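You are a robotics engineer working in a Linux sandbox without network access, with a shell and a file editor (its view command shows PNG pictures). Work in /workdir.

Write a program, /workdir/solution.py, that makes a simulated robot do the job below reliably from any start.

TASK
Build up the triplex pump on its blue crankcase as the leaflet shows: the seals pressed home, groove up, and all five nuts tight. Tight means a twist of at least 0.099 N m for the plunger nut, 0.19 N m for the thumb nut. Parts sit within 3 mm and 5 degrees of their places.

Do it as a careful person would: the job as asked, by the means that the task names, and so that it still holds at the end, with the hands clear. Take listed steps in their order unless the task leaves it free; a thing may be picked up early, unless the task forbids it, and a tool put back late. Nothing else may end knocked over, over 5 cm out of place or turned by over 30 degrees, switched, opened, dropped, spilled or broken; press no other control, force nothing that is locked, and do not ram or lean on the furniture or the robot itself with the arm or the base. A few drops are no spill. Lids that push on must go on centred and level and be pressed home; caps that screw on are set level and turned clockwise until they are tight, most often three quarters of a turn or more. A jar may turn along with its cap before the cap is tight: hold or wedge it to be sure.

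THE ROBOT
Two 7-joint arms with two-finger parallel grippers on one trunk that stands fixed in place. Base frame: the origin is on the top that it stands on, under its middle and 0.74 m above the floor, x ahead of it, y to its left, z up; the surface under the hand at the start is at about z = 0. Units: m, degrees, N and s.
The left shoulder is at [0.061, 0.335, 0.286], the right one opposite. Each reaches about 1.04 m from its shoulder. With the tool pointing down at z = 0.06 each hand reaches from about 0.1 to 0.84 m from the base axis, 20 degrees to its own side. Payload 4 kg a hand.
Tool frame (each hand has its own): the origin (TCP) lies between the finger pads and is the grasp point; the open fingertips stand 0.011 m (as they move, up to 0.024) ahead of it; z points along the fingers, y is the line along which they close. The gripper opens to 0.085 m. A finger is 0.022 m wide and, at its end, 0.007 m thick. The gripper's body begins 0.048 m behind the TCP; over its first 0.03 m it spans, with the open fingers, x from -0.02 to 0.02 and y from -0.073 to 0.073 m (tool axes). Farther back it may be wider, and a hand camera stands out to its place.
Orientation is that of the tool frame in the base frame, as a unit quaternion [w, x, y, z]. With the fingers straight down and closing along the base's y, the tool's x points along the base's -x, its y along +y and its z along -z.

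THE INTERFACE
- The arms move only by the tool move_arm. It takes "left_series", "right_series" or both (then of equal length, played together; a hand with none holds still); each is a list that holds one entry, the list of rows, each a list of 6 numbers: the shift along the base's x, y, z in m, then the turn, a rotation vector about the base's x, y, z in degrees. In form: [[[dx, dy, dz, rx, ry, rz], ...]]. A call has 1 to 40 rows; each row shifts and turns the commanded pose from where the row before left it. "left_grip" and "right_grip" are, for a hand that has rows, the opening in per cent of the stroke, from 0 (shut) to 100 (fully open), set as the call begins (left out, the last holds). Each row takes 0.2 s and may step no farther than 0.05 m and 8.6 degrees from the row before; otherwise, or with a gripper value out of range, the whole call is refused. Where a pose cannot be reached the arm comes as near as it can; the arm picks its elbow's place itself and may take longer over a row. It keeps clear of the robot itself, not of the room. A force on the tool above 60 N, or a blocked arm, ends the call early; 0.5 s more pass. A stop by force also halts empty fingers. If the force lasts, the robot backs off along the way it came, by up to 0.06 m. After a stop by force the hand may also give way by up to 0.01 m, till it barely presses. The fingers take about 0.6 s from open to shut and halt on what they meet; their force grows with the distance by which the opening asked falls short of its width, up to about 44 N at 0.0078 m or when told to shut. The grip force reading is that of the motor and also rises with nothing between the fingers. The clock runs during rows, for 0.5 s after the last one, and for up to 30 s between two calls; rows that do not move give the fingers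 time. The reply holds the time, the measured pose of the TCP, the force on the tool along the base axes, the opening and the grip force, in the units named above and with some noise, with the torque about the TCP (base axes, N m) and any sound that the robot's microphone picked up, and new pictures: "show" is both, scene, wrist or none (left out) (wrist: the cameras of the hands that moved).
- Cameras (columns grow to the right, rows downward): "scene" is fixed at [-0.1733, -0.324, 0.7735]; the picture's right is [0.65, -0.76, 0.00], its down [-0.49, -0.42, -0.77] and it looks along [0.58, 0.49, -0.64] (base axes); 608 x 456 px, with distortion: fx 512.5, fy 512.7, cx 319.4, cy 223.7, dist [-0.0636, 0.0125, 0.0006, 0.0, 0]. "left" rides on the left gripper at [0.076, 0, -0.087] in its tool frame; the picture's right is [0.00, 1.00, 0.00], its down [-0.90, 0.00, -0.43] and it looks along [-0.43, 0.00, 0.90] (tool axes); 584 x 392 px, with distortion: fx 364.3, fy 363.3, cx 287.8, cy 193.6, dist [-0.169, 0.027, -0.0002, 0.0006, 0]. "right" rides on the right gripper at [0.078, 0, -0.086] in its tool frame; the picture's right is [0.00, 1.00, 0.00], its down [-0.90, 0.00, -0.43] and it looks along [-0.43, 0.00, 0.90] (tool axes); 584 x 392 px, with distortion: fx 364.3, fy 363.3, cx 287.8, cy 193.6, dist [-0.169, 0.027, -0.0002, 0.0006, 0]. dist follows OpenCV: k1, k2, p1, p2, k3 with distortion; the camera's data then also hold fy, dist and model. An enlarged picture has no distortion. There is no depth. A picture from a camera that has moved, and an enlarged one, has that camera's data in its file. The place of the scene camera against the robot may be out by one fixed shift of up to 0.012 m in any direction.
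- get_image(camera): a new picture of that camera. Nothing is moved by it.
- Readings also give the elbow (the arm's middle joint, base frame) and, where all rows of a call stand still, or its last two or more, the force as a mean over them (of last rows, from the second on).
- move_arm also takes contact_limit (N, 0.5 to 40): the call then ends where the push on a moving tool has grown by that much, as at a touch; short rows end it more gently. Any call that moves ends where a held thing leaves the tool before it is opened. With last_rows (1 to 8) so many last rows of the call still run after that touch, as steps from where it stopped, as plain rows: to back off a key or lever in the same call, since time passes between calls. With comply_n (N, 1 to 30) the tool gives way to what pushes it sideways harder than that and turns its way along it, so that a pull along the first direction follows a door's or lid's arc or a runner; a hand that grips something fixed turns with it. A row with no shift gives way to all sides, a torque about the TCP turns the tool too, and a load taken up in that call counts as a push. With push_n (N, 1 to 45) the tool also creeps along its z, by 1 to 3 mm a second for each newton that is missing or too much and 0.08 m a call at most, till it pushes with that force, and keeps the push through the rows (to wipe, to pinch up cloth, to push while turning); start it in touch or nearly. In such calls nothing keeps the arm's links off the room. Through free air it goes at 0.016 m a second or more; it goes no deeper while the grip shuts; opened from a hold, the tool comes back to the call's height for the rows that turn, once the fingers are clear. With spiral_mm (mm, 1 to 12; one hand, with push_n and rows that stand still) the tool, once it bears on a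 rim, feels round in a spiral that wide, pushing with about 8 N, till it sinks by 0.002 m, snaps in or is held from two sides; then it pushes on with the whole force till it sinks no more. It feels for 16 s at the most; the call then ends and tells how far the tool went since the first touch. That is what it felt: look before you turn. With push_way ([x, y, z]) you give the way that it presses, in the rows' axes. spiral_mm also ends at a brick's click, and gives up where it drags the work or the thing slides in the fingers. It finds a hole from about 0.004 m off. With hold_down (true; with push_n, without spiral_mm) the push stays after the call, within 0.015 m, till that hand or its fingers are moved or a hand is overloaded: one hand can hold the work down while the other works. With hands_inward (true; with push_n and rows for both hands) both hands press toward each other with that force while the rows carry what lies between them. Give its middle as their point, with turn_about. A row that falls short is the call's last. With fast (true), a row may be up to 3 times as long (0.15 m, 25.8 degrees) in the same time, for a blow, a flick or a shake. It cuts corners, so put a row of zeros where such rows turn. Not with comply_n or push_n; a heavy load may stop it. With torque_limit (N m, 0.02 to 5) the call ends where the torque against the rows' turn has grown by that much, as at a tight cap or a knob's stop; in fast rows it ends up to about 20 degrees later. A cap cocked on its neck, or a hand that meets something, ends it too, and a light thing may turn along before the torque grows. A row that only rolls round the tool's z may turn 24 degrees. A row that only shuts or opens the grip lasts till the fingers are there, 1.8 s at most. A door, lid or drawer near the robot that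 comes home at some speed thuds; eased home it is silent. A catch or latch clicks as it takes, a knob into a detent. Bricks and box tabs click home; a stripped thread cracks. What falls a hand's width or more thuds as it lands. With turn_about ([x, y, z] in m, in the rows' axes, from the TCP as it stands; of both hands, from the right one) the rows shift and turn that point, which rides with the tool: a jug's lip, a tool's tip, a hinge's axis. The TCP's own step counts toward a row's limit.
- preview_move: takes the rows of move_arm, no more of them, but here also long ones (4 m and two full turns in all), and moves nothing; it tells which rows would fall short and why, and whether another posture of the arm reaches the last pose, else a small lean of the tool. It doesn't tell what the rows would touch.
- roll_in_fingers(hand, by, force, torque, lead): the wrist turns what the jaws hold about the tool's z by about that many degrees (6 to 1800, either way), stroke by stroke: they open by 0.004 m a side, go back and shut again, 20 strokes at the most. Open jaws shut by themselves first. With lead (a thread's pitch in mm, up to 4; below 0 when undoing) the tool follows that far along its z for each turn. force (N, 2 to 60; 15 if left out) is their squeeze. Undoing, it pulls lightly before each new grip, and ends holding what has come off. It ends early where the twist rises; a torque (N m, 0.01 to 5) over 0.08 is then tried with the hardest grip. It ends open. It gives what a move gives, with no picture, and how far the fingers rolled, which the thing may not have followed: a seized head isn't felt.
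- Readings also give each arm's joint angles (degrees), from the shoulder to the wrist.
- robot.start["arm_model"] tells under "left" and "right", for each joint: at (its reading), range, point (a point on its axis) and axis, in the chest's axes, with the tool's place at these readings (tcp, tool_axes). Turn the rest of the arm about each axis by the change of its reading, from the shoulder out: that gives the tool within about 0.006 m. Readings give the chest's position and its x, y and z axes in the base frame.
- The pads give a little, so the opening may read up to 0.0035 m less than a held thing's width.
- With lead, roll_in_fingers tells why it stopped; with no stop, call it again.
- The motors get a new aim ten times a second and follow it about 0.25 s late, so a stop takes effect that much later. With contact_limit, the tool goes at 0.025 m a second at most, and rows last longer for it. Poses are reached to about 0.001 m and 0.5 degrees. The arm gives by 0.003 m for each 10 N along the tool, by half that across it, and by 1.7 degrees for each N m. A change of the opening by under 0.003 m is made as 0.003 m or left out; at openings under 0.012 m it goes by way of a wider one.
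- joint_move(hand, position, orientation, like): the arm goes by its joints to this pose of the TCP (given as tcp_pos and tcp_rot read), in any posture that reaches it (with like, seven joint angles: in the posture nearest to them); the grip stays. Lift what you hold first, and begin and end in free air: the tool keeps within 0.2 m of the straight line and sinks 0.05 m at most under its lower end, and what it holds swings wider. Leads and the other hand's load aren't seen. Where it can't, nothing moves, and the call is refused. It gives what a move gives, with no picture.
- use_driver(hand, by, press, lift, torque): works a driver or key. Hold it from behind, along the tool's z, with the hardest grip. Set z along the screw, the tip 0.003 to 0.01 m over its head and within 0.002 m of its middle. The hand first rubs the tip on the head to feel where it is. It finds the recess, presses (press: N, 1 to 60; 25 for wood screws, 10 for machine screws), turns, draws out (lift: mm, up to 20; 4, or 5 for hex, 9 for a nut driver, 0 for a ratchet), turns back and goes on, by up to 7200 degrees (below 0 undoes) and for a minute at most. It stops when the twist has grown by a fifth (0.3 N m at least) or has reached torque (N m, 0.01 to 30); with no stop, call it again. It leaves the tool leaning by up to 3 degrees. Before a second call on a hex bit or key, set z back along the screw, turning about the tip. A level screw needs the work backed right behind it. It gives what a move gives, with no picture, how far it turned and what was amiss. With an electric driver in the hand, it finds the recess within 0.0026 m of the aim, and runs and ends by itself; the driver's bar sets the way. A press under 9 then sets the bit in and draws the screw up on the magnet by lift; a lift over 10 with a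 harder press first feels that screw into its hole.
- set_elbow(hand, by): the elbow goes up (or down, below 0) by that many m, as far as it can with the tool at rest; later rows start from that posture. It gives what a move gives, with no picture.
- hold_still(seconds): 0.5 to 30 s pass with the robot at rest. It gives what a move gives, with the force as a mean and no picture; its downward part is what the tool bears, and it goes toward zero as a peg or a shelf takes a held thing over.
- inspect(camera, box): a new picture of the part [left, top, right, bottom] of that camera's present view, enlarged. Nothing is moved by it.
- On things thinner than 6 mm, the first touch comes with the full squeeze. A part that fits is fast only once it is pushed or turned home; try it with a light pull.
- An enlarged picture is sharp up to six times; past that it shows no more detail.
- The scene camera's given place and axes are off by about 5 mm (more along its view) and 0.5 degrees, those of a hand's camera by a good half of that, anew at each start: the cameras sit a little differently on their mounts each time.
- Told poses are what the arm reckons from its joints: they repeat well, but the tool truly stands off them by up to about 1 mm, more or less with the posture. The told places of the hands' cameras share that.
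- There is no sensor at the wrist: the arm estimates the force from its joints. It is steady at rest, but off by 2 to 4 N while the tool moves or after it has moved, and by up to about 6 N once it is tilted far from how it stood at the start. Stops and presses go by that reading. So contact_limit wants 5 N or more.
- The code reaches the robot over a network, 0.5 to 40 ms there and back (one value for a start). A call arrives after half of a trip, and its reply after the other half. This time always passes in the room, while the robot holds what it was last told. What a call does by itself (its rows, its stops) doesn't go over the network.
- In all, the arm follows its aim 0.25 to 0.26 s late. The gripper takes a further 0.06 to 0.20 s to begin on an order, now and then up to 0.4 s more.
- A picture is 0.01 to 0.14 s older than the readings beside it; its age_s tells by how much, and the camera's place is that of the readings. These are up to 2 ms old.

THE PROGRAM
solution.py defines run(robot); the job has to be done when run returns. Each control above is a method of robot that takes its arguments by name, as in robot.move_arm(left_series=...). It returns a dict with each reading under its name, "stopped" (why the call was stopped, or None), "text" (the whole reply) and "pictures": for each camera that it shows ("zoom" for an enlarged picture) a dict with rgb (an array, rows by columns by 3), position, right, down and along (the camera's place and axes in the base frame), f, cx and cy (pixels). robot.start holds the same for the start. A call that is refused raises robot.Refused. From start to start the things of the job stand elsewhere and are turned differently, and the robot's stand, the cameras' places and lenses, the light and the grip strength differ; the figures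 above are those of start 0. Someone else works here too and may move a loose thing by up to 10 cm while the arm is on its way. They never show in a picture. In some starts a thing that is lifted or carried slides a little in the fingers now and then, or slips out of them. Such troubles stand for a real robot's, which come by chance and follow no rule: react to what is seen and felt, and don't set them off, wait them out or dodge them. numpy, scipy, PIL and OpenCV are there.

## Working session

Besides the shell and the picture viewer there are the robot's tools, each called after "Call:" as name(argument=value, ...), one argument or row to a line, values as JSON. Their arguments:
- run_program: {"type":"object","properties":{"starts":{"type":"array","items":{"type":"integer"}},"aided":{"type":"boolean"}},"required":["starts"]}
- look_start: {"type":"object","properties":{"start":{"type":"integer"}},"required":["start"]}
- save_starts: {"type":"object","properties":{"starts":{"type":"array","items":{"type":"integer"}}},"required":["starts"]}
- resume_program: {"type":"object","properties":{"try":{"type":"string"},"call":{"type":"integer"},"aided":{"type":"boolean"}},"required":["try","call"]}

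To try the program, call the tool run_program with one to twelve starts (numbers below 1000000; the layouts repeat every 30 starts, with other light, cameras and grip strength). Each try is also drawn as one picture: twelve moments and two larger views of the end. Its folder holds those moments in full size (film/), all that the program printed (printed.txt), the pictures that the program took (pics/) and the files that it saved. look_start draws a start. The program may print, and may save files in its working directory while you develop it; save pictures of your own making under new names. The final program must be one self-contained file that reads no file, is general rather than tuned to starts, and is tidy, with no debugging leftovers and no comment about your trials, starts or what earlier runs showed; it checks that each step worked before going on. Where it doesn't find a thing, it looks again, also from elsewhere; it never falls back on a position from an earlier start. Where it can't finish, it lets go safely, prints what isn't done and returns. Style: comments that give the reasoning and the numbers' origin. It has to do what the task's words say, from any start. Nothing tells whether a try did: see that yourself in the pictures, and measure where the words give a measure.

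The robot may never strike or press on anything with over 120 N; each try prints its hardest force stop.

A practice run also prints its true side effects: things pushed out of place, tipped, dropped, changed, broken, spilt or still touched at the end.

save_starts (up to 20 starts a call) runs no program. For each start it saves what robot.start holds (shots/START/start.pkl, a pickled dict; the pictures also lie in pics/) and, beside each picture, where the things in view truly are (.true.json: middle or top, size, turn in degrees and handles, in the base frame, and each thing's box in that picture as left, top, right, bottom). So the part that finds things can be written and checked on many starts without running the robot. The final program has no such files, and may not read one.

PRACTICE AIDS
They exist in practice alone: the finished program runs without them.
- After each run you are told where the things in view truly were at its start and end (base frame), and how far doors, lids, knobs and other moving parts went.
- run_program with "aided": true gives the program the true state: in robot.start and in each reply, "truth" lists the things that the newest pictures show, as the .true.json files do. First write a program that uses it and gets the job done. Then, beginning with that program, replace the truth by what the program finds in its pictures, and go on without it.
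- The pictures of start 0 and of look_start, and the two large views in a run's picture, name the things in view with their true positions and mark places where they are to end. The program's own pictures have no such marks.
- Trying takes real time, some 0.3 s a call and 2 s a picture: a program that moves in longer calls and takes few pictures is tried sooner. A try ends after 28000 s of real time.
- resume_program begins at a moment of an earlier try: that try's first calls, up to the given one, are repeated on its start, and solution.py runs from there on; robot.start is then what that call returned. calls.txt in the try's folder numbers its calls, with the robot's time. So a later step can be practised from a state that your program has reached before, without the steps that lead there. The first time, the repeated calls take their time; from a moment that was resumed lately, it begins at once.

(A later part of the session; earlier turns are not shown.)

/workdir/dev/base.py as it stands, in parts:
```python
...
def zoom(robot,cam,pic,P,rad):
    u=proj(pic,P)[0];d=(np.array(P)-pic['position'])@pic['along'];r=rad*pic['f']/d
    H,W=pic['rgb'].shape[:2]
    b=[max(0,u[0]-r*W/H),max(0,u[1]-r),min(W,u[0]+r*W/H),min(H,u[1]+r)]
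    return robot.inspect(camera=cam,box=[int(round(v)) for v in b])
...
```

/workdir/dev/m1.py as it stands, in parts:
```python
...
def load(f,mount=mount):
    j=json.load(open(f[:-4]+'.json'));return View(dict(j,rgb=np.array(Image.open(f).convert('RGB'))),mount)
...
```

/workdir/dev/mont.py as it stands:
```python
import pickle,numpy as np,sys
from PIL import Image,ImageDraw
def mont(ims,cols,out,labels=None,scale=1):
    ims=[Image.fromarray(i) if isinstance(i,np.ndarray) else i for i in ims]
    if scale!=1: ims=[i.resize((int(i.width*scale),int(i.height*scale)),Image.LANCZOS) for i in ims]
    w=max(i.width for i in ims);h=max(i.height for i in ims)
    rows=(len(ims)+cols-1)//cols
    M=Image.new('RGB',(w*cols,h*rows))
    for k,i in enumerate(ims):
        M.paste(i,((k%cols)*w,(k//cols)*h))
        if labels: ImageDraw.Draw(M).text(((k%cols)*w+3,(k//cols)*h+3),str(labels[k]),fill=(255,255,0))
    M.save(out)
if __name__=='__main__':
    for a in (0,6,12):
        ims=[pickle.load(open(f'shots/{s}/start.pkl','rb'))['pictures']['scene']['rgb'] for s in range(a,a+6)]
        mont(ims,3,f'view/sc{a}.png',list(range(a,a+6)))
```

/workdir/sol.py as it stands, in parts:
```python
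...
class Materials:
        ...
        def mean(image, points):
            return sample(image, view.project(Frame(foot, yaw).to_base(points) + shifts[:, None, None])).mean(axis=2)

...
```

Call:
run_program(
  starts=[155,157,158,159,160,161,162,163,164,165,166,167],
)

```text
start 155: the program ran to its end; ended at 2200 s after 437 calls; force stops 0; side effects: none; picture: runs/040_start155/film.png
truly, at the start (base frame, m): ceramic plunger middle [0.587, 0.425, 0.02], turned 148.0 degrees; brass ring middle [0.251, 0.086, 0.005], turned -126.0 degrees; ceramic plunger middle [0.159, 0.406, 0.02], turned 125.0 degrees; brass ring middle [0.279, -0.085, 0.005], turned 4.0 degrees; ceramic plunger middle [0.413, 0.359, 0.02], turned 136.0 degrees; brass ring middle [0.362, -0.028, 0.005], turned -64.0 degrees; pump manifold middle [0.473, -0.023, 0.028], turned 90.0 degrees; plunger nut middle [0.485, 0.283, 0.007], turned 103.0 degrees; plunger seal middle [0.227, -0.005, 0.005], turned -102.0 degrees; plunger nut middle [0.247, 0.316, 0.007], turned -166.0 degrees; plunger seal middle [0.478, 0.114, 0.005], turned -130.0 degrees; plunger nut middle [0.209, 0.152, 0.007], turned -149.0 degrees; plunger seal middle [0.199, -0.121, 0.005], turned -123.0 degrees; thumb nut middle [0.263, 0.413, 0.007], turned -14.0 degrees; thumb nut middle [0.169, 0.264, 0.007], turned -9.0 degrees; push pin middle [0.347, -0.235, 0.016], turned -90.0 degrees
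truly, at the end (base frame, m): brass ring middle [0.36, 0.21, 0.053], turned 164.0 degrees; brass ring middle [0.36, 0.17, 0.053], turned -26.0 degrees; brass ring middle [0.359, 0.129, 0.053], turned -105.0 degrees; pump manifold middle [0.36, 0.17, 0.086], turned 90.0 degrees; thumb nut middle [0.36, 0.092, 0.116], turned 142.0 degrees; thumb nut middle [0.36, 0.248, 0.116], turned -62.0 degrees; leaflet middle [0.632, 0.174, 0.133], turned -90.0 degrees
Setback: the plunger is not where it was seen.
Setback: the fingers did not close on the plunger nut.
Setback: the part slipped from the fingers.
The pump is built.

start 157: the program ran to its end; ended at 1822 s after 406 calls; force stops 0; side effects: none; picture: runs/040_start157/film.png
truly, at the start (base frame, m): ceramic plunger middle [0.242, 0.337, 0.02], turned -73.0 degrees; brass ring middle [0.261, -0.027, 0.005], turned 118.0 degrees; ceramic plunger middle [0.479, 0.309, 0.02], turned 175.0 degrees; brass ring middle [0.199, -0.087, 0.005], turned 52.0 degrees; ceramic plunger middle [0.234, 0.56, 0.02], turned -45.0 degrees; brass ring middle [0.196, 0.043, 0.005], turned 4.0 degrees; pump manifold middle [0.42, -0.111, 0.028], turned -107.0 degrees; plunger nut middle [0.322, 0.332, 0.007], turned -106.0 degrees; plunger seal middle [0.504, -0.026, 0.005], turned 93.0 degrees; plunger nut middle [0.498, 0.238, 0.007], turned 18.0 degrees; plunger seal middle [0.257, 0.187, 0.005], turned -14.0 degrees; plunger nut middle [0.49, 0.368, 0.007], turned 59.0 degrees; plunger seal middle [0.337, -0.113, 0.005], turned -160.0 degrees; thumb nut middle [0.429, 0.026, 0.007], turned 134.0 degrees; thumb nut middle [0.436, 0.479, 0.007], turned 36.0 degrees; push pin middle [0.347, -0.235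, 0.016], turned -90.0 degrees
truly, at the end (base frame, m): brass ring middle [0.361, 0.13, 0.053], turned 88.0 degrees; brass ring middle [0.361, 0.17, 0.053], turned 33.0 degrees; brass ring middle [0.361, 0.209, 0.053], turned -16.0 degrees; pump manifold middle [0.36, 0.17, 0.086], turned -90.0 degrees; thumb nut middle [0.36, 0.248, 0.116], turned 85.0 degrees; thumb nut middle [0.36, 0.092, 0.116], turned -95.0 degrees; leaflet middle [0.629, 0.17, 0.133], turned -90.0 degrees
Setback: the part slipped from the fingers.
Setback: the fingers did not close on the plunger nut.
The pump is built.

start 158: the program ran to its end; ended at 2263 s after 427 calls; force stops 0; side effects: none; picture: runs/040_start158/film.png
truly, at the start (base frame, m): ceramic plunger middle [0.566, -0.35, 0.02], turned 115.0 degrees; brass ring middle [0.722, -0.368, 0.005], turned 17.0 degrees; ceramic plunger middle [0.306, -0.026, 0.02], turned 39.0 degrees; brass ring middle [0.275, -0.393, 0.005], turned -131.0 degrees; ceramic plunger middle [0.311, -0.233, 0.02], turned 116.0 degrees; brass ring middle [0.384, -0.37, 0.005], turned -165.0 degrees; pump manifold middle [0.524, -0.139, 0.028], turned -60.0 degrees; plunger nut middle [0.248, -0.221, 0.007], turned 13.0 degrees; plunger seal middle [0.698, -0.415, 0.005], turned -135.0 degrees; plunger nut middle [0.398, -0.006, 0.007], turned -118.0 degrees; plunger seal middle [0.609, -0.459, 0.005], turned 14.0 degrees; plunger nut middle [0.375, 0.127, 0.007], turned -137.0 degrees; plunger seal middle [0.495, -0.346, 0.005], turned -46.0 degrees; thumb nut middle [0.225, -0.088, 0.007], turned -154.0 degrees; thumb nut middle [0.356, -0.277, 0.007], turned 48.0 degrees; leaflet middle [0.607, -0.001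, 0.133], turned -45.0 degrees
truly, at the end (base frame, m): ceramic plunger middle [0.417, -0.191, 0.068], turned 67.0 degrees; brass ring middle [0.389, -0.162, 0.053], turned -78.0 degrees; brass ring middle [0.418, -0.191, 0.053], turned -136.0 degrees; brass ring middle [0.446, -0.219, 0.053], turned 159.0 degrees; pump manifold middle [0.418, -0.191, 0.086], turned -45.0 degrees; plunger seal middle [0.389, -0.163, 0.062], turned -129.0 degrees; plunger seal middle [0.417, -0.191, 0.062], turned -29.0 degrees; plunger seal middle [0.446, -0.219, 0.062], turned -38.0 degrees; thumb nut middle [0.472, -0.246, 0.116], turned 79.0 degrees; thumb nut middle [0.362, -0.136, 0.116], turned 113.0 degrees; leaflet middle [0.607, -0.001, 0.133], turned -45.0 degrees
Setback: the part slipped from the fingers.
Setback: the part slipped from the fingers.
Setback: the part slipped from the fingers.
Setback: no thumb nut is found where it can be gripped.
The pump is built.

start 159: the program ran to its end; ended at 1729 s after 375 calls; force stops 0; side effects: none; picture: runs/040_start159/film.png
truly, at the start (base frame, m): ceramic plunger middle [0.287, 0.365, 0.02], turned -131.0 degrees; brass ring middle [0.256, 0.178, 0.005], turned 60.0 degrees; ceramic plunger middle [0.203, 0.064, 0.02], turned 114.0 degrees; brass ring middle [0.235, -0.093, 0.005], turned 24.0 degrees; ceramic plunger middle [0.234, 0.261, 0.02], turned 65.0 degrees; brass ring middle [0.134, 0.031, 0.005], turned -104.0 degrees; pump manifold middle [0.474, 0.0, 0.028], turned 86.0 degrees; plunger nut middle [0.202, 0.373, 0.007], turned 23.0 degrees; plunger seal middle [0.389, -0.027, 0.005], turned 120.0 degrees; plunger nut middle [0.217, 0.109, 0.007], turned 8.0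 degrees; plunger seal middle [0.289, 0.005, 0.005], turned -127.0 degrees; plunger nut middle [0.419, 0.472, 0.007], turned -130.0 degrees; plunger seal middle [0.368, -0.083, 0.005], turned 85.0 degrees; thumb nut middle [0.175, 0.322, 0.007], turned 28.0 degrees; thumb nut middle [0.478, 0.236, 0.007], turned -166.0 degrees; leaflet middle [0.621, 0.156, 0.133], turned -90.0 degrees
truly, at the end (base frame, m): brass ring middle [0.36, 0.209, 0.053], turned 49.0 degrees; brass ring middle [0.36, 0.13, 0.053], turned 4.0 degrees; brass ring middle [0.36, 0.169, 0.053], turned 165.0 degrees; pump manifold middle [0.361, 0.17, 0.086], turned 90.0 degrees; thumb nut middle [0.36, 0.248, 0.116], turned -101.0 degrees; thumb nut middle [0.36, 0.092, 0.116], turned 122.0 degrees; leaflet middle [0.621, 0.156, 0.133], turned -90.0 degrees
The pump is built.

start 160: the program ran to its end; ended at 1798 s after 391 calls; force stops 0; side effects: none; picture: runs/040_start160/film.png
truly, at the start (base frame, m): ceramic plunger middle [0.259, 0.234, 0.02], turned -33.0 degrees; brass ring middle [0.476, 0.094, 0.005], turned 57.0 degrees; ceramic plunger middle [0.425, 0.412, 0.02], turned -137.0 degrees; brass ring middle [0.267, 0.312, 0.005], turned 49.0 degrees; ceramic plunger middle [0.179, 0.217, 0.02], turned -121.0 degrees; brass ring middle [0.47, 0.152, 0.005], turned -36.0 degrees; pump manifold middle [0.482, -0.12, 0.028], turned -177.0 degrees; plunger nut middle [0.19, 0.365, 0.007], turned 52.0 degrees; plunger seal middle [0.347, 0.022, 0.005], turned -13.0 degrees; plunger nut middle [0.433, 0.488, 0.007], turned -26.0 degrees; plunger seal middle [0.398, 0.052, 0.005], turned -8.0 degrees; plunger nut middle [0.238, 0.379, 0.007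], turned 3.0 degrees; plunger seal middle [0.24, 0.044, 0.005], turned 154.0 degrees; thumb nut middle [0.325, 0.448, 0.007], turned 93.0 degrees; thumb nut middle [0.283, 0.378, 0.007], turned 124.0 degrees; leaflet middle [0.629, 0.22, 0.133], turned -90.0 degrees
truly, at the end (base frame, m): brass ring middle [0.36, 0.179, 0.053], turned 16.0 degrees; brass ring middle [0.36, 0.259, 0.053], turned -61.0 degrees; brass ring middle [0.36, 0.219, 0.053], turned -96.0 degrees; pump manifold middle [0.36, 0.22, 0.086], turned 90.0 degrees; thumb nut middle [0.36, 0.142, 0.116], turned -37.0 degrees; thumb nut middle [0.36, 0.298, 0.116], turned -4.0 degrees; leaflet middle [0.629, 0.22, 0.133], turned -90.0 degrees
The pump is built.

start 161: the program ran to its end; ended at 2088 s after 418 calls; force stops 0; side effects: none; picture: runs/040_start161/film.png
truly, at the start (base frame, m): ceramic plunger middle [0.336, 0.353, 0.02], turned 112.0 degrees; ceramic plunger middle [0.472, 0.148, 0.02], turned 75.0 degrees; brass ring middle [0.254, 0.037, 0.005], turned -61.0 degrees; ceramic plunger middle [0.436, 0.237, 0.02], turned -67.0 degrees; brass ring middle [0.196, 0.046, 0.005], turned 120.0 degrees; pump manifold middle [0.442, -0.05, 0.028], turned 82.0 degrees; plunger nut middle [0.187, 0.495, 0.007], turned -92.0 degrees; plunger seal middle [0.469, 0.082, 0.005], turned 30.0 degrees; plunger nut middle [0.185, 0.441, 0.007], turned 169.0 degrees; plunger seal middle [0.243, 0.184, 0.005], turned 30.0 degrees; plunger nut middle [0.295, 0.447, 0.007], turned 133.0 degrees; plunger seal middle [0.331, -0.011, 0.005], turned -81.0 degrees; thumb nut middle [0.48, 0.224, 0.007], turned -101.0 degrees; thumb nut middle [0.171, 0.2, 0.007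], turned -155.0 degrees; leaflet middle [0.621, 0.161, 0.133], turned -89.0 degrees; push pin middle [0.347, -0.235, 0.016], turned -90.0 degrees
truly, at the end (base frame, m): brass ring middle [0.36, 0.129, 0.053], turned 95.0 degrees; brass ring middle [0.361, 0.17, 0.053], turned -137.0 degrees; brass ring middle [0.36, 0.209, 0.053], turned 96.0 degrees; pump manifold middle [0.36, 0.17, 0.086], turned 90.0 degrees; thumb nut middle [0.36, 0.092, 0.116], turned -163.0 degrees; thumb nut middle [0.36, 0.248, 0.116], turned 156.0 degrees; leaflet middle [0.621, 0.161, 0.133], turned -89.0 degrees
Setback: the part slipped from the fingers.
Setback: the part slipped from the fingers.
The pump is built.

start 162: the program ran to its end; ended at 2087 s after 360 calls; force stops 0; side effects: none; picture: runs/040_start162/film.png
truly, at the start (base frame, m): ceramic plunger middle [0.153, 0.017, 0.02], turned -61.0 degrees; brass ring middle [0.6, -0.227, 0.005], turned 137.0 degrees; ceramic plunger middle [0.425, -0.338, 0.02], turned -139.0 degrees; brass ring middle [0.442, -0.055, 0.005], turned 64.0 degrees; ceramic plunger middle [0.233, -0.132, 0.02], turned 31.0 degrees; brass ring middle [0.448, -0.527, 0.005], turned 118.0 degrees; pump manifold middle [0.628, -0.346, 0.028], turned -44.0 degrees; plunger nut middle [0.334, -0.296, 0.007], turned -26.0 degrees; plunger seal middle [0.552, -0.422, 0.005], turned 32.0 degrees; plunger nut middle [0.491, -0.084, 0.007], turned -112.0 degrees; plunger seal middle [0.463, -0.624, 0.005], turned -150.0 degrees; plunger nut middle [0.304, -0.031, 0.007], turned 112.0 degrees; plunger seal middle [0.357, -0.371, 0.005], turned -140.0 degrees; thumb nut middle [0.33, 0.06, 0.007], turned 0.0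 degrees; thumb nut middle [0.38, -0.037, 0.007], turned -159.0 degrees; leaflet middle [0.611, -0.008, 0.133], turned -46.0 degrees
truly, at the end (base frame, m): brass ring middle [0.389, -0.163, 0.053], turned 53.0 degrees; ceramic plunger middle [0.417, -0.19, 0.068], turned 144.0 degrees; brass ring middle [0.418, -0.19, 0.053], turned -1.0 degrees; brass ring middle [0.446, -0.219, 0.053], turned 103.0 degrees; pump manifold middle [0.417, -0.191, 0.086], turned -45.0 degrees; plunger seal middle [0.389, -0.163, 0.062], turned -13.0 degrees; plunger nut middle [0.389, -0.163, 0.094], turned -164.0 degrees; thumb nut middle [0.362, -0.136, 0.116], turned -123.0 degrees; thumb nut middle [0.472, -0.246, 0.116], turned 54.0 degrees; leaflet middle [0.611, -0.008, 0.133], turned -46.0 degrees
Setback: the fingers did not close on the plunger nut.
The pump is built.

start 163: the program ran to its end; ended at 2290 s after 453 calls; force stops 0; side effects: none; picture: runs/040_start163/film.png
truly, at the start (base frame, m): ceramic plunger middle [0.307, 0.43, 0.02], turned -74.0 degrees; brass ring middle [0.415, -0.073, 0.005], turned 53.0 degrees; ceramic plunger middle [0.248, 0.513, 0.02], turned 127.0 degrees; brass ring middle [0.167, -0.037, 0.005], turned 33.0 degrees; ceramic plunger middle [0.169, 0.287, 0.02], turned -39.0 degrees; brass ring middle [0.463, 0.097, 0.005], turned -82.0 degrees; pump manifold middle [0.46, 0.273, 0.028], turned 102.0 degrees; plunger nut middle [0.207, 0.087, 0.007], turned 28.0 degrees; plunger seal middle [0.49, 0.025, 0.005], turned 101.0 degrees; plunger nut middle [0.217, 0.242, 0.007], turned 174.0 degrees; plunger seal middle [0.554, -0.081, 0.005], turned -56.0 degrees; plunger nut middle [0.412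, 0.515, 0.007], turned 29.0 degrees; plunger seal middle [0.276, 0.19, 0.005], turned -11.0 degrees; thumb nut middle [0.478, 0.522, 0.007], turned 73.0 degrees; thumb nut middle [0.157, 0.408, 0.007], turned -125.0 degrees; leaflet middle [0.629, 0.22, 0.133], turned -90.0 degrees
truly, at the end (base frame, m): brass ring middle [0.36, 0.259, 0.053], turned 15.0 degrees; brass ring middle [0.36, 0.219, 0.053], turned -15.0 degrees; brass ring middle [0.36, 0.18, 0.053], turned -141.0 degrees; pump manifold middle [0.36, 0.22, 0.086], turned 90.0 degrees; thumb nut middle [0.36, 0.142, 0.116], turned -58.0 degrees; thumb nut middle [0.36, 0.298, 0.116], turned 163.0 degrees; leaflet middle [0.629, 0.22, 0.133], turned -90.0 degrees
Setback: the part slipped from the fingers.
Setback: the part slipped from the fingers.
The pump is built.

start 164: the program ran to its end; ended at 1706 s after 387 calls; force stops 0; side effects: none; picture: runs/040_start164/film.png
truly, at the start (base frame, m): ceramic plunger middle [0.305, 0.341, 0.02], turned -82.0 degrees; brass ring middle [0.471, 0.101, 0.005], turned 129.0 degrees; ceramic plunger middle [0.487, 0.219, 0.02], turned -29.0 degrees; brass ring middle [0.279, -0.102, 0.005], turned -30.0 degrees; ceramic plunger middle [0.465, 0.151, 0.02], turned -110.0 degrees; brass ring middle [0.267, 0.018, 0.005], turned -15.0 degrees; pump manifold middle [0.462, -0.069, 0.028], turned -108.0 degrees; plunger nut middle [0.436, 0.374, 0.007], turned -71.0 degrees; plunger seal middle [0.36, -0.165, 0.005], turned 116.0 degrees; plunger nut middle [0.15, 0.156, 0.007], turned 102.0 degrees; plunger seal middle [0.148, 0.019, 0.005], turned 171.0 degrees; plunger nut middle [0.285, 0.235, 0.007], turned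 -139.0 degrees; plunger seal middle [0.36, -0.062, 0.005], turned 134.0 degrees; thumb nut middle [0.264, 0.364, 0.007], turned -3.0 degrees; thumb nut middle [0.255, 0.281, 0.007], turned -163.0 degrees; leaflet middle [0.63, 0.206, 0.133], turned -91.0 degrees
truly, at the end (base frame, m): brass ring middle [0.36, 0.129, 0.053], turned 69.0 degrees; brass ring middle [0.36, 0.169, 0.053], turned -69.0 degrees; brass ring middle [0.361, 0.209, 0.053], turned -5.0 degrees; pump manifold middle [0.36, 0.17, 0.086], turned -90.0 degrees; thumb nut middle [0.36, 0.092, 0.116], turned -132.0 degrees; thumb nut middle [0.36, 0.248, 0.116], turned 79.0 degrees; leaflet middle [0.63, 0.206, 0.133], turned -91.0 degrees
The pump is built.

start 165: the program ran to its end; ended at 1798 s after 384 calls; force stops 0; side effects: none; picture: runs/040_start165/film.png
truly, at the start (base frame, m): ceramic plunger middle [0.244, 0.22, 0.02], turned 32.0 degrees; brass ring middle [0.486, 0.24, 0.005], turned -57.0 degrees; ceramic plunger middle [0.203, 0.474, 0.02], turned -44.0 degrees; brass ring middle [0.199, 0.121, 0.005], turned -177.0 degrees; ceramic plunger middle [0.167, 0.342, 0.02], turned 33.0 degrees; brass ring middle [0.249, -0.121, 0.005], turned 150.0 degrees; pump manifold middle [0.459, -0.055, 0.028], turned 107.0 degrees; plunger nut middle [0.162, 0.02, 0.007], turned 173.0 degrees; plunger seal middle [0.476, 0.125, 0.005], turned -38.0 degrees; plunger nut middle [0.386, 0.353, 0.007], turned 28.0 degrees; plunger seal middle [0.296, 0.013, 0.005], turned 51.0 degrees; plunger nut middle [0.286, 0.355, 0.007], turned 161.0 degrees; plunger seal middle [0.326, -0.077, 0.005], turned 115.0 degrees; thumb nut middle [0.502, 0.072, 0.007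], turned 15.0 degrees; thumb nut middle [0.399, 0.398, 0.007], turned -153.0 degrees; leaflet middle [0.629, 0.17, 0.133], turned -90.0 degrees
truly, at the end (base frame, m): brass ring middle [0.36, 0.17, 0.053], turned -106.0 degrees; brass ring middle [0.36, 0.209, 0.053], turned 153.0 degrees; brass ring middle [0.36, 0.129, 0.053], turned 132.0 degrees; pump manifold middle [0.36, 0.17, 0.086], turned 90.0 degrees; thumb nut middle [0.36, 0.248, 0.116], turned 60.0 degrees; thumb nut middle [0.36, 0.092, 0.116], turned 88.0 degrees; leaflet middle [0.629, 0.17, 0.133], turned -90.0 degrees
The pump is built.

start 166: the program ran to its end; ended at 2050 s after 426 calls; force stops 0; side effects: none; picture: runs/040_start166/film.png
truly, at the start (base frame, m): brass ring middle [0.28, -0.415, 0.005], turned -140.0 degrees; ceramic plunger middle [0.024, -0.115, 0.02], turned 176.0 degrees; brass ring middle [0.244, -0.23, 0.005], turned -40.0 degrees; ceramic plunger middle [0.43, -0.101, 0.02], turned -86.0 degrees; brass ring middle [0.551, -0.42, 0.005], turned -139.0 degrees; pump manifold middle [0.709, -0.265, 0.028], turned -115.0 degrees; plunger nut middle [0.149, 0.029, 0.007], turned 69.0 degrees; plunger seal middle [0.488, -0.305, 0.005], turned 167.0 degrees; plunger nut middle [0.323, -0.389, 0.007], turned 127.0 degrees; plunger seal middle [0.496, -0.183, 0.005], turned -108.0 degrees; plunger nut middle [0.364, -0.063, 0.007], turned -150.0 degrees; plunger seal middle [0.413, -0.588, 0.005], turned 140.0 degrees; thumb nut middle [0.165, -0.11, 0.007], turned 20.0 degrees; thumb nut middle [0.151, -0.219, 0.007], turned -37.0 degrees; leaflet middle [0.552, -0.025, 0.133], turned -45.0 degrees; safety catch middle [0.594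, -0.535, 0.01], turned -45.0 degrees
truly, at the end (base frame, m): brass ring middle [0.347, -0.191, 0.053], turned -178.0 degrees; ceramic plunger middle [0.319, -0.162, 0.068], turned 69.0 degrees; brass ring middle [0.319, -0.162, 0.053], turned -165.0 degrees; ceramic plunger middle [0.375, -0.219, 0.068], turned -130.0 degrees; brass ring middle [0.375, -0.22, 0.053], turned -175.0 degrees; pump manifold middle [0.347, -0.191, 0.086], turned -45.0 degrees; plunger seal middle [0.375, -0.219, 0.062], turned 121.0 degrees; thumb nut middle [0.402, -0.246, 0.116], turned -122.0 degrees; thumb nut middle [0.291, -0.136, 0.116], turned -169.0 degrees; leaflet middle [0.552, -0.025, 0.133], turned -45.0 degrees
Setback: the fingers did not close on the thumb nut.
The pump is built.

start 167: the program ran to its end; ended at 1632 s after 355 calls; force stops 0; side effects: none; picture: runs/040_start167/film.png
truly, at the start (base frame, m): ceramic plunger middle [0.217, -0.321, 0.02], turned -77.0 degrees; brass ring middle [0.532, -0.385, 0.005], turned -157.0 degrees; ceramic plunger middle [0.364, -0.271, 0.02], turned -141.0 degrees; brass ring middle [0.576, -0.166, 0.005], turned -10.0 degrees; ceramic plunger middle [0.189, -0.193, 0.02], turned -132.0 degrees; brass ring middle [0.494, -0.515, 0.005], turned 32.0 degrees; pump manifold middle [0.667, -0.3, 0.028], turned -46.0 degrees; plunger seal middle [0.485, -0.112, 0.005], turned -108.0 degrees; plunger nut middle [0.262, 0.065, 0.007], turned -157.0 degrees; plunger seal middle [0.408, -0.562, 0.005], turned 120.0 degrees; plunger nut middle [0.424, -0.04, 0.007], turned 120.0 degrees; plunger seal middle [0.417, -0.353, 0.005], turned -155.0 degrees; thumb nut middle [0.297, -0.214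, 0.007], turned 142.0 degrees; leaflet middle [0.607, -0.001, 0.133], turned -45.0 degrees; safety catch middle [0.665, -0.535, 0.01], turned -45.0 degrees; push pin middle [0.694, -0.486, 0.016], turned -45.0 degrees
truly, at the end (base frame, m): brass ring middle [0.418, -0.191, 0.053], turned 168.0 degrees; ceramic plunger middle [0.446, -0.219, 0.068], turned 134.0 degrees; brass ring middle [0.389, -0.163, 0.053], turned 56.0 degrees; brass ring middle [0.446, -0.219, 0.053], turned 7.0 degrees; pump manifold middle [0.417, -0.191, 0.086], turned -45.0 degrees; plunger seal middle [0.417, -0.191, 0.062], turned 167.0 degrees; plunger nut middle [0.417, -0.191, 0.094], turned 42.0 degrees; plunger seal middle [0.446, -0.219, 0.062], turned 140.0 degrees; thumb nut middle [0.472, -0.246, 0.116], turned -173.0 degrees; thumb nut middle [0.362, -0.136, 0.116], turned -168.0 degrees; leaflet middle [0.607, -0.001, 0.133], turned -45.0 degrees
The pump is built.
```

```bash
cd /workdir; cat > dev/ends.py <<'E'
import sys,glob;sys.path[:0]=['.','dev']
from mont import *
ds=sorted(glob.glob('runs/'+sys.argv[1]+'_*'))
mont([Image.open(sorted(glob.glob(d+'/pics/*zoom.png'))[-1]).convert('RGB') for d in ds],4,'view/a.png',[d[-3:] for d in ds],.55)
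# the picture before the manifold's first close look: all three seals
import json,numpy as np
ims=[]
for d in ds:
    best=None
    for f in sorted(glob.glob(d+'/pics/*zoom.png')):
        j=json.load(open(f[:-4]+'.json'));a=np.array(Image.open(f).convert('RGB')).astype(int)
        orange=((a[...,0]>1.7*a[...,1])&(a[...,0]>90)).mean()
        if abs(j['along'][2])<.8 and j['position'][2]>.15 and orange>.012: best=f
    ims.append(Image.open(best).convert('RGB'))
mont(ims,4,'view/b.png',[d[-3:] for d in ds],.55)
E
python3 dev/ends.py 040
```

```text
(no output)
```

View /workdir/view/a.png

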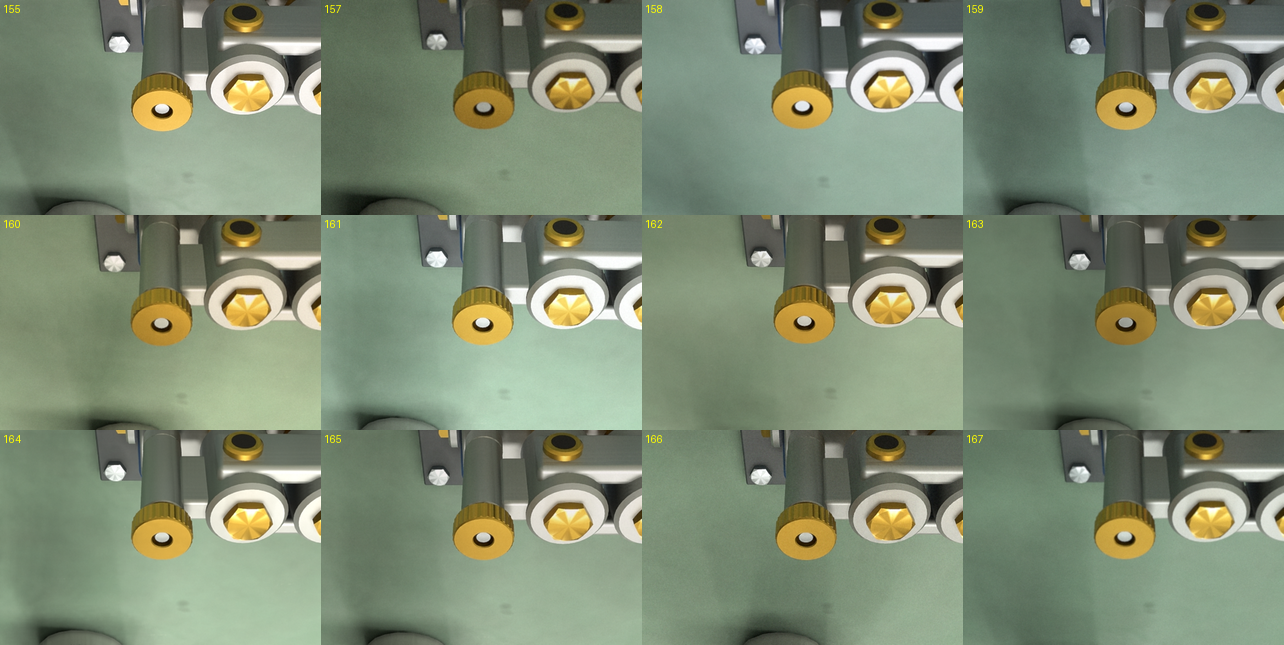

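View /workdir/view/b.png

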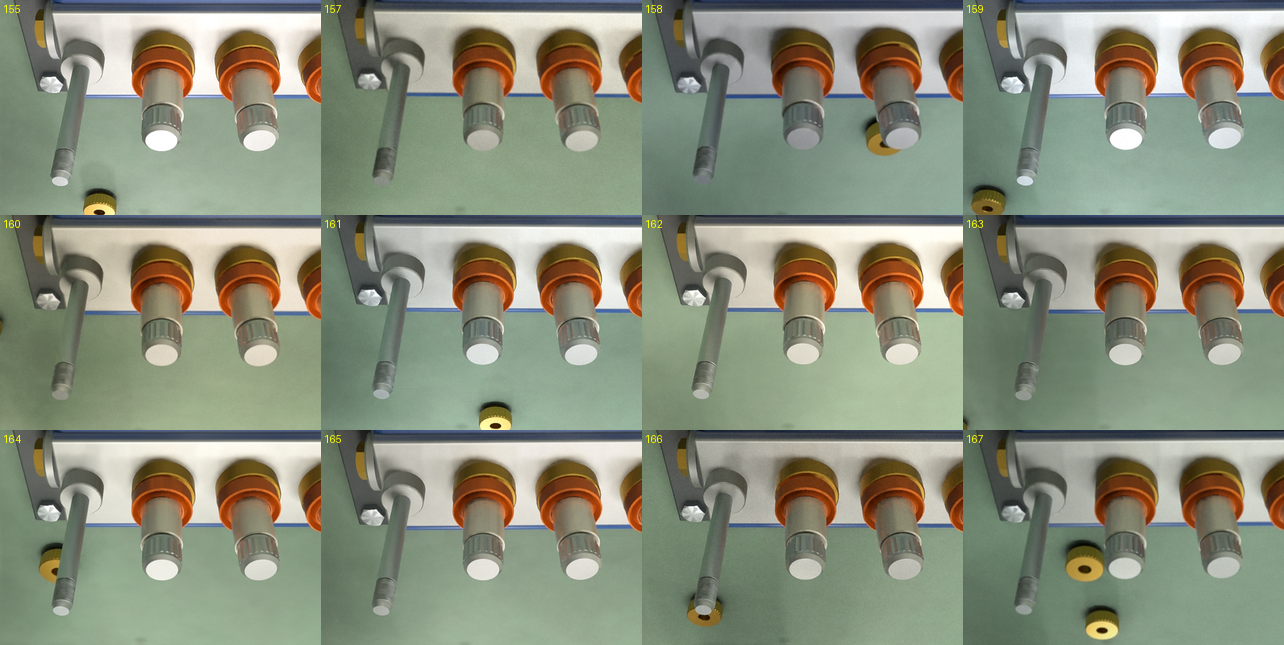

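```bash
cd /workdir; cp keep/cand3.py keep/final3.py; cp -r keep/src_cand3 keep/src_final3; cmp solution.py keep/final3.py
```

```text
(no output)
```

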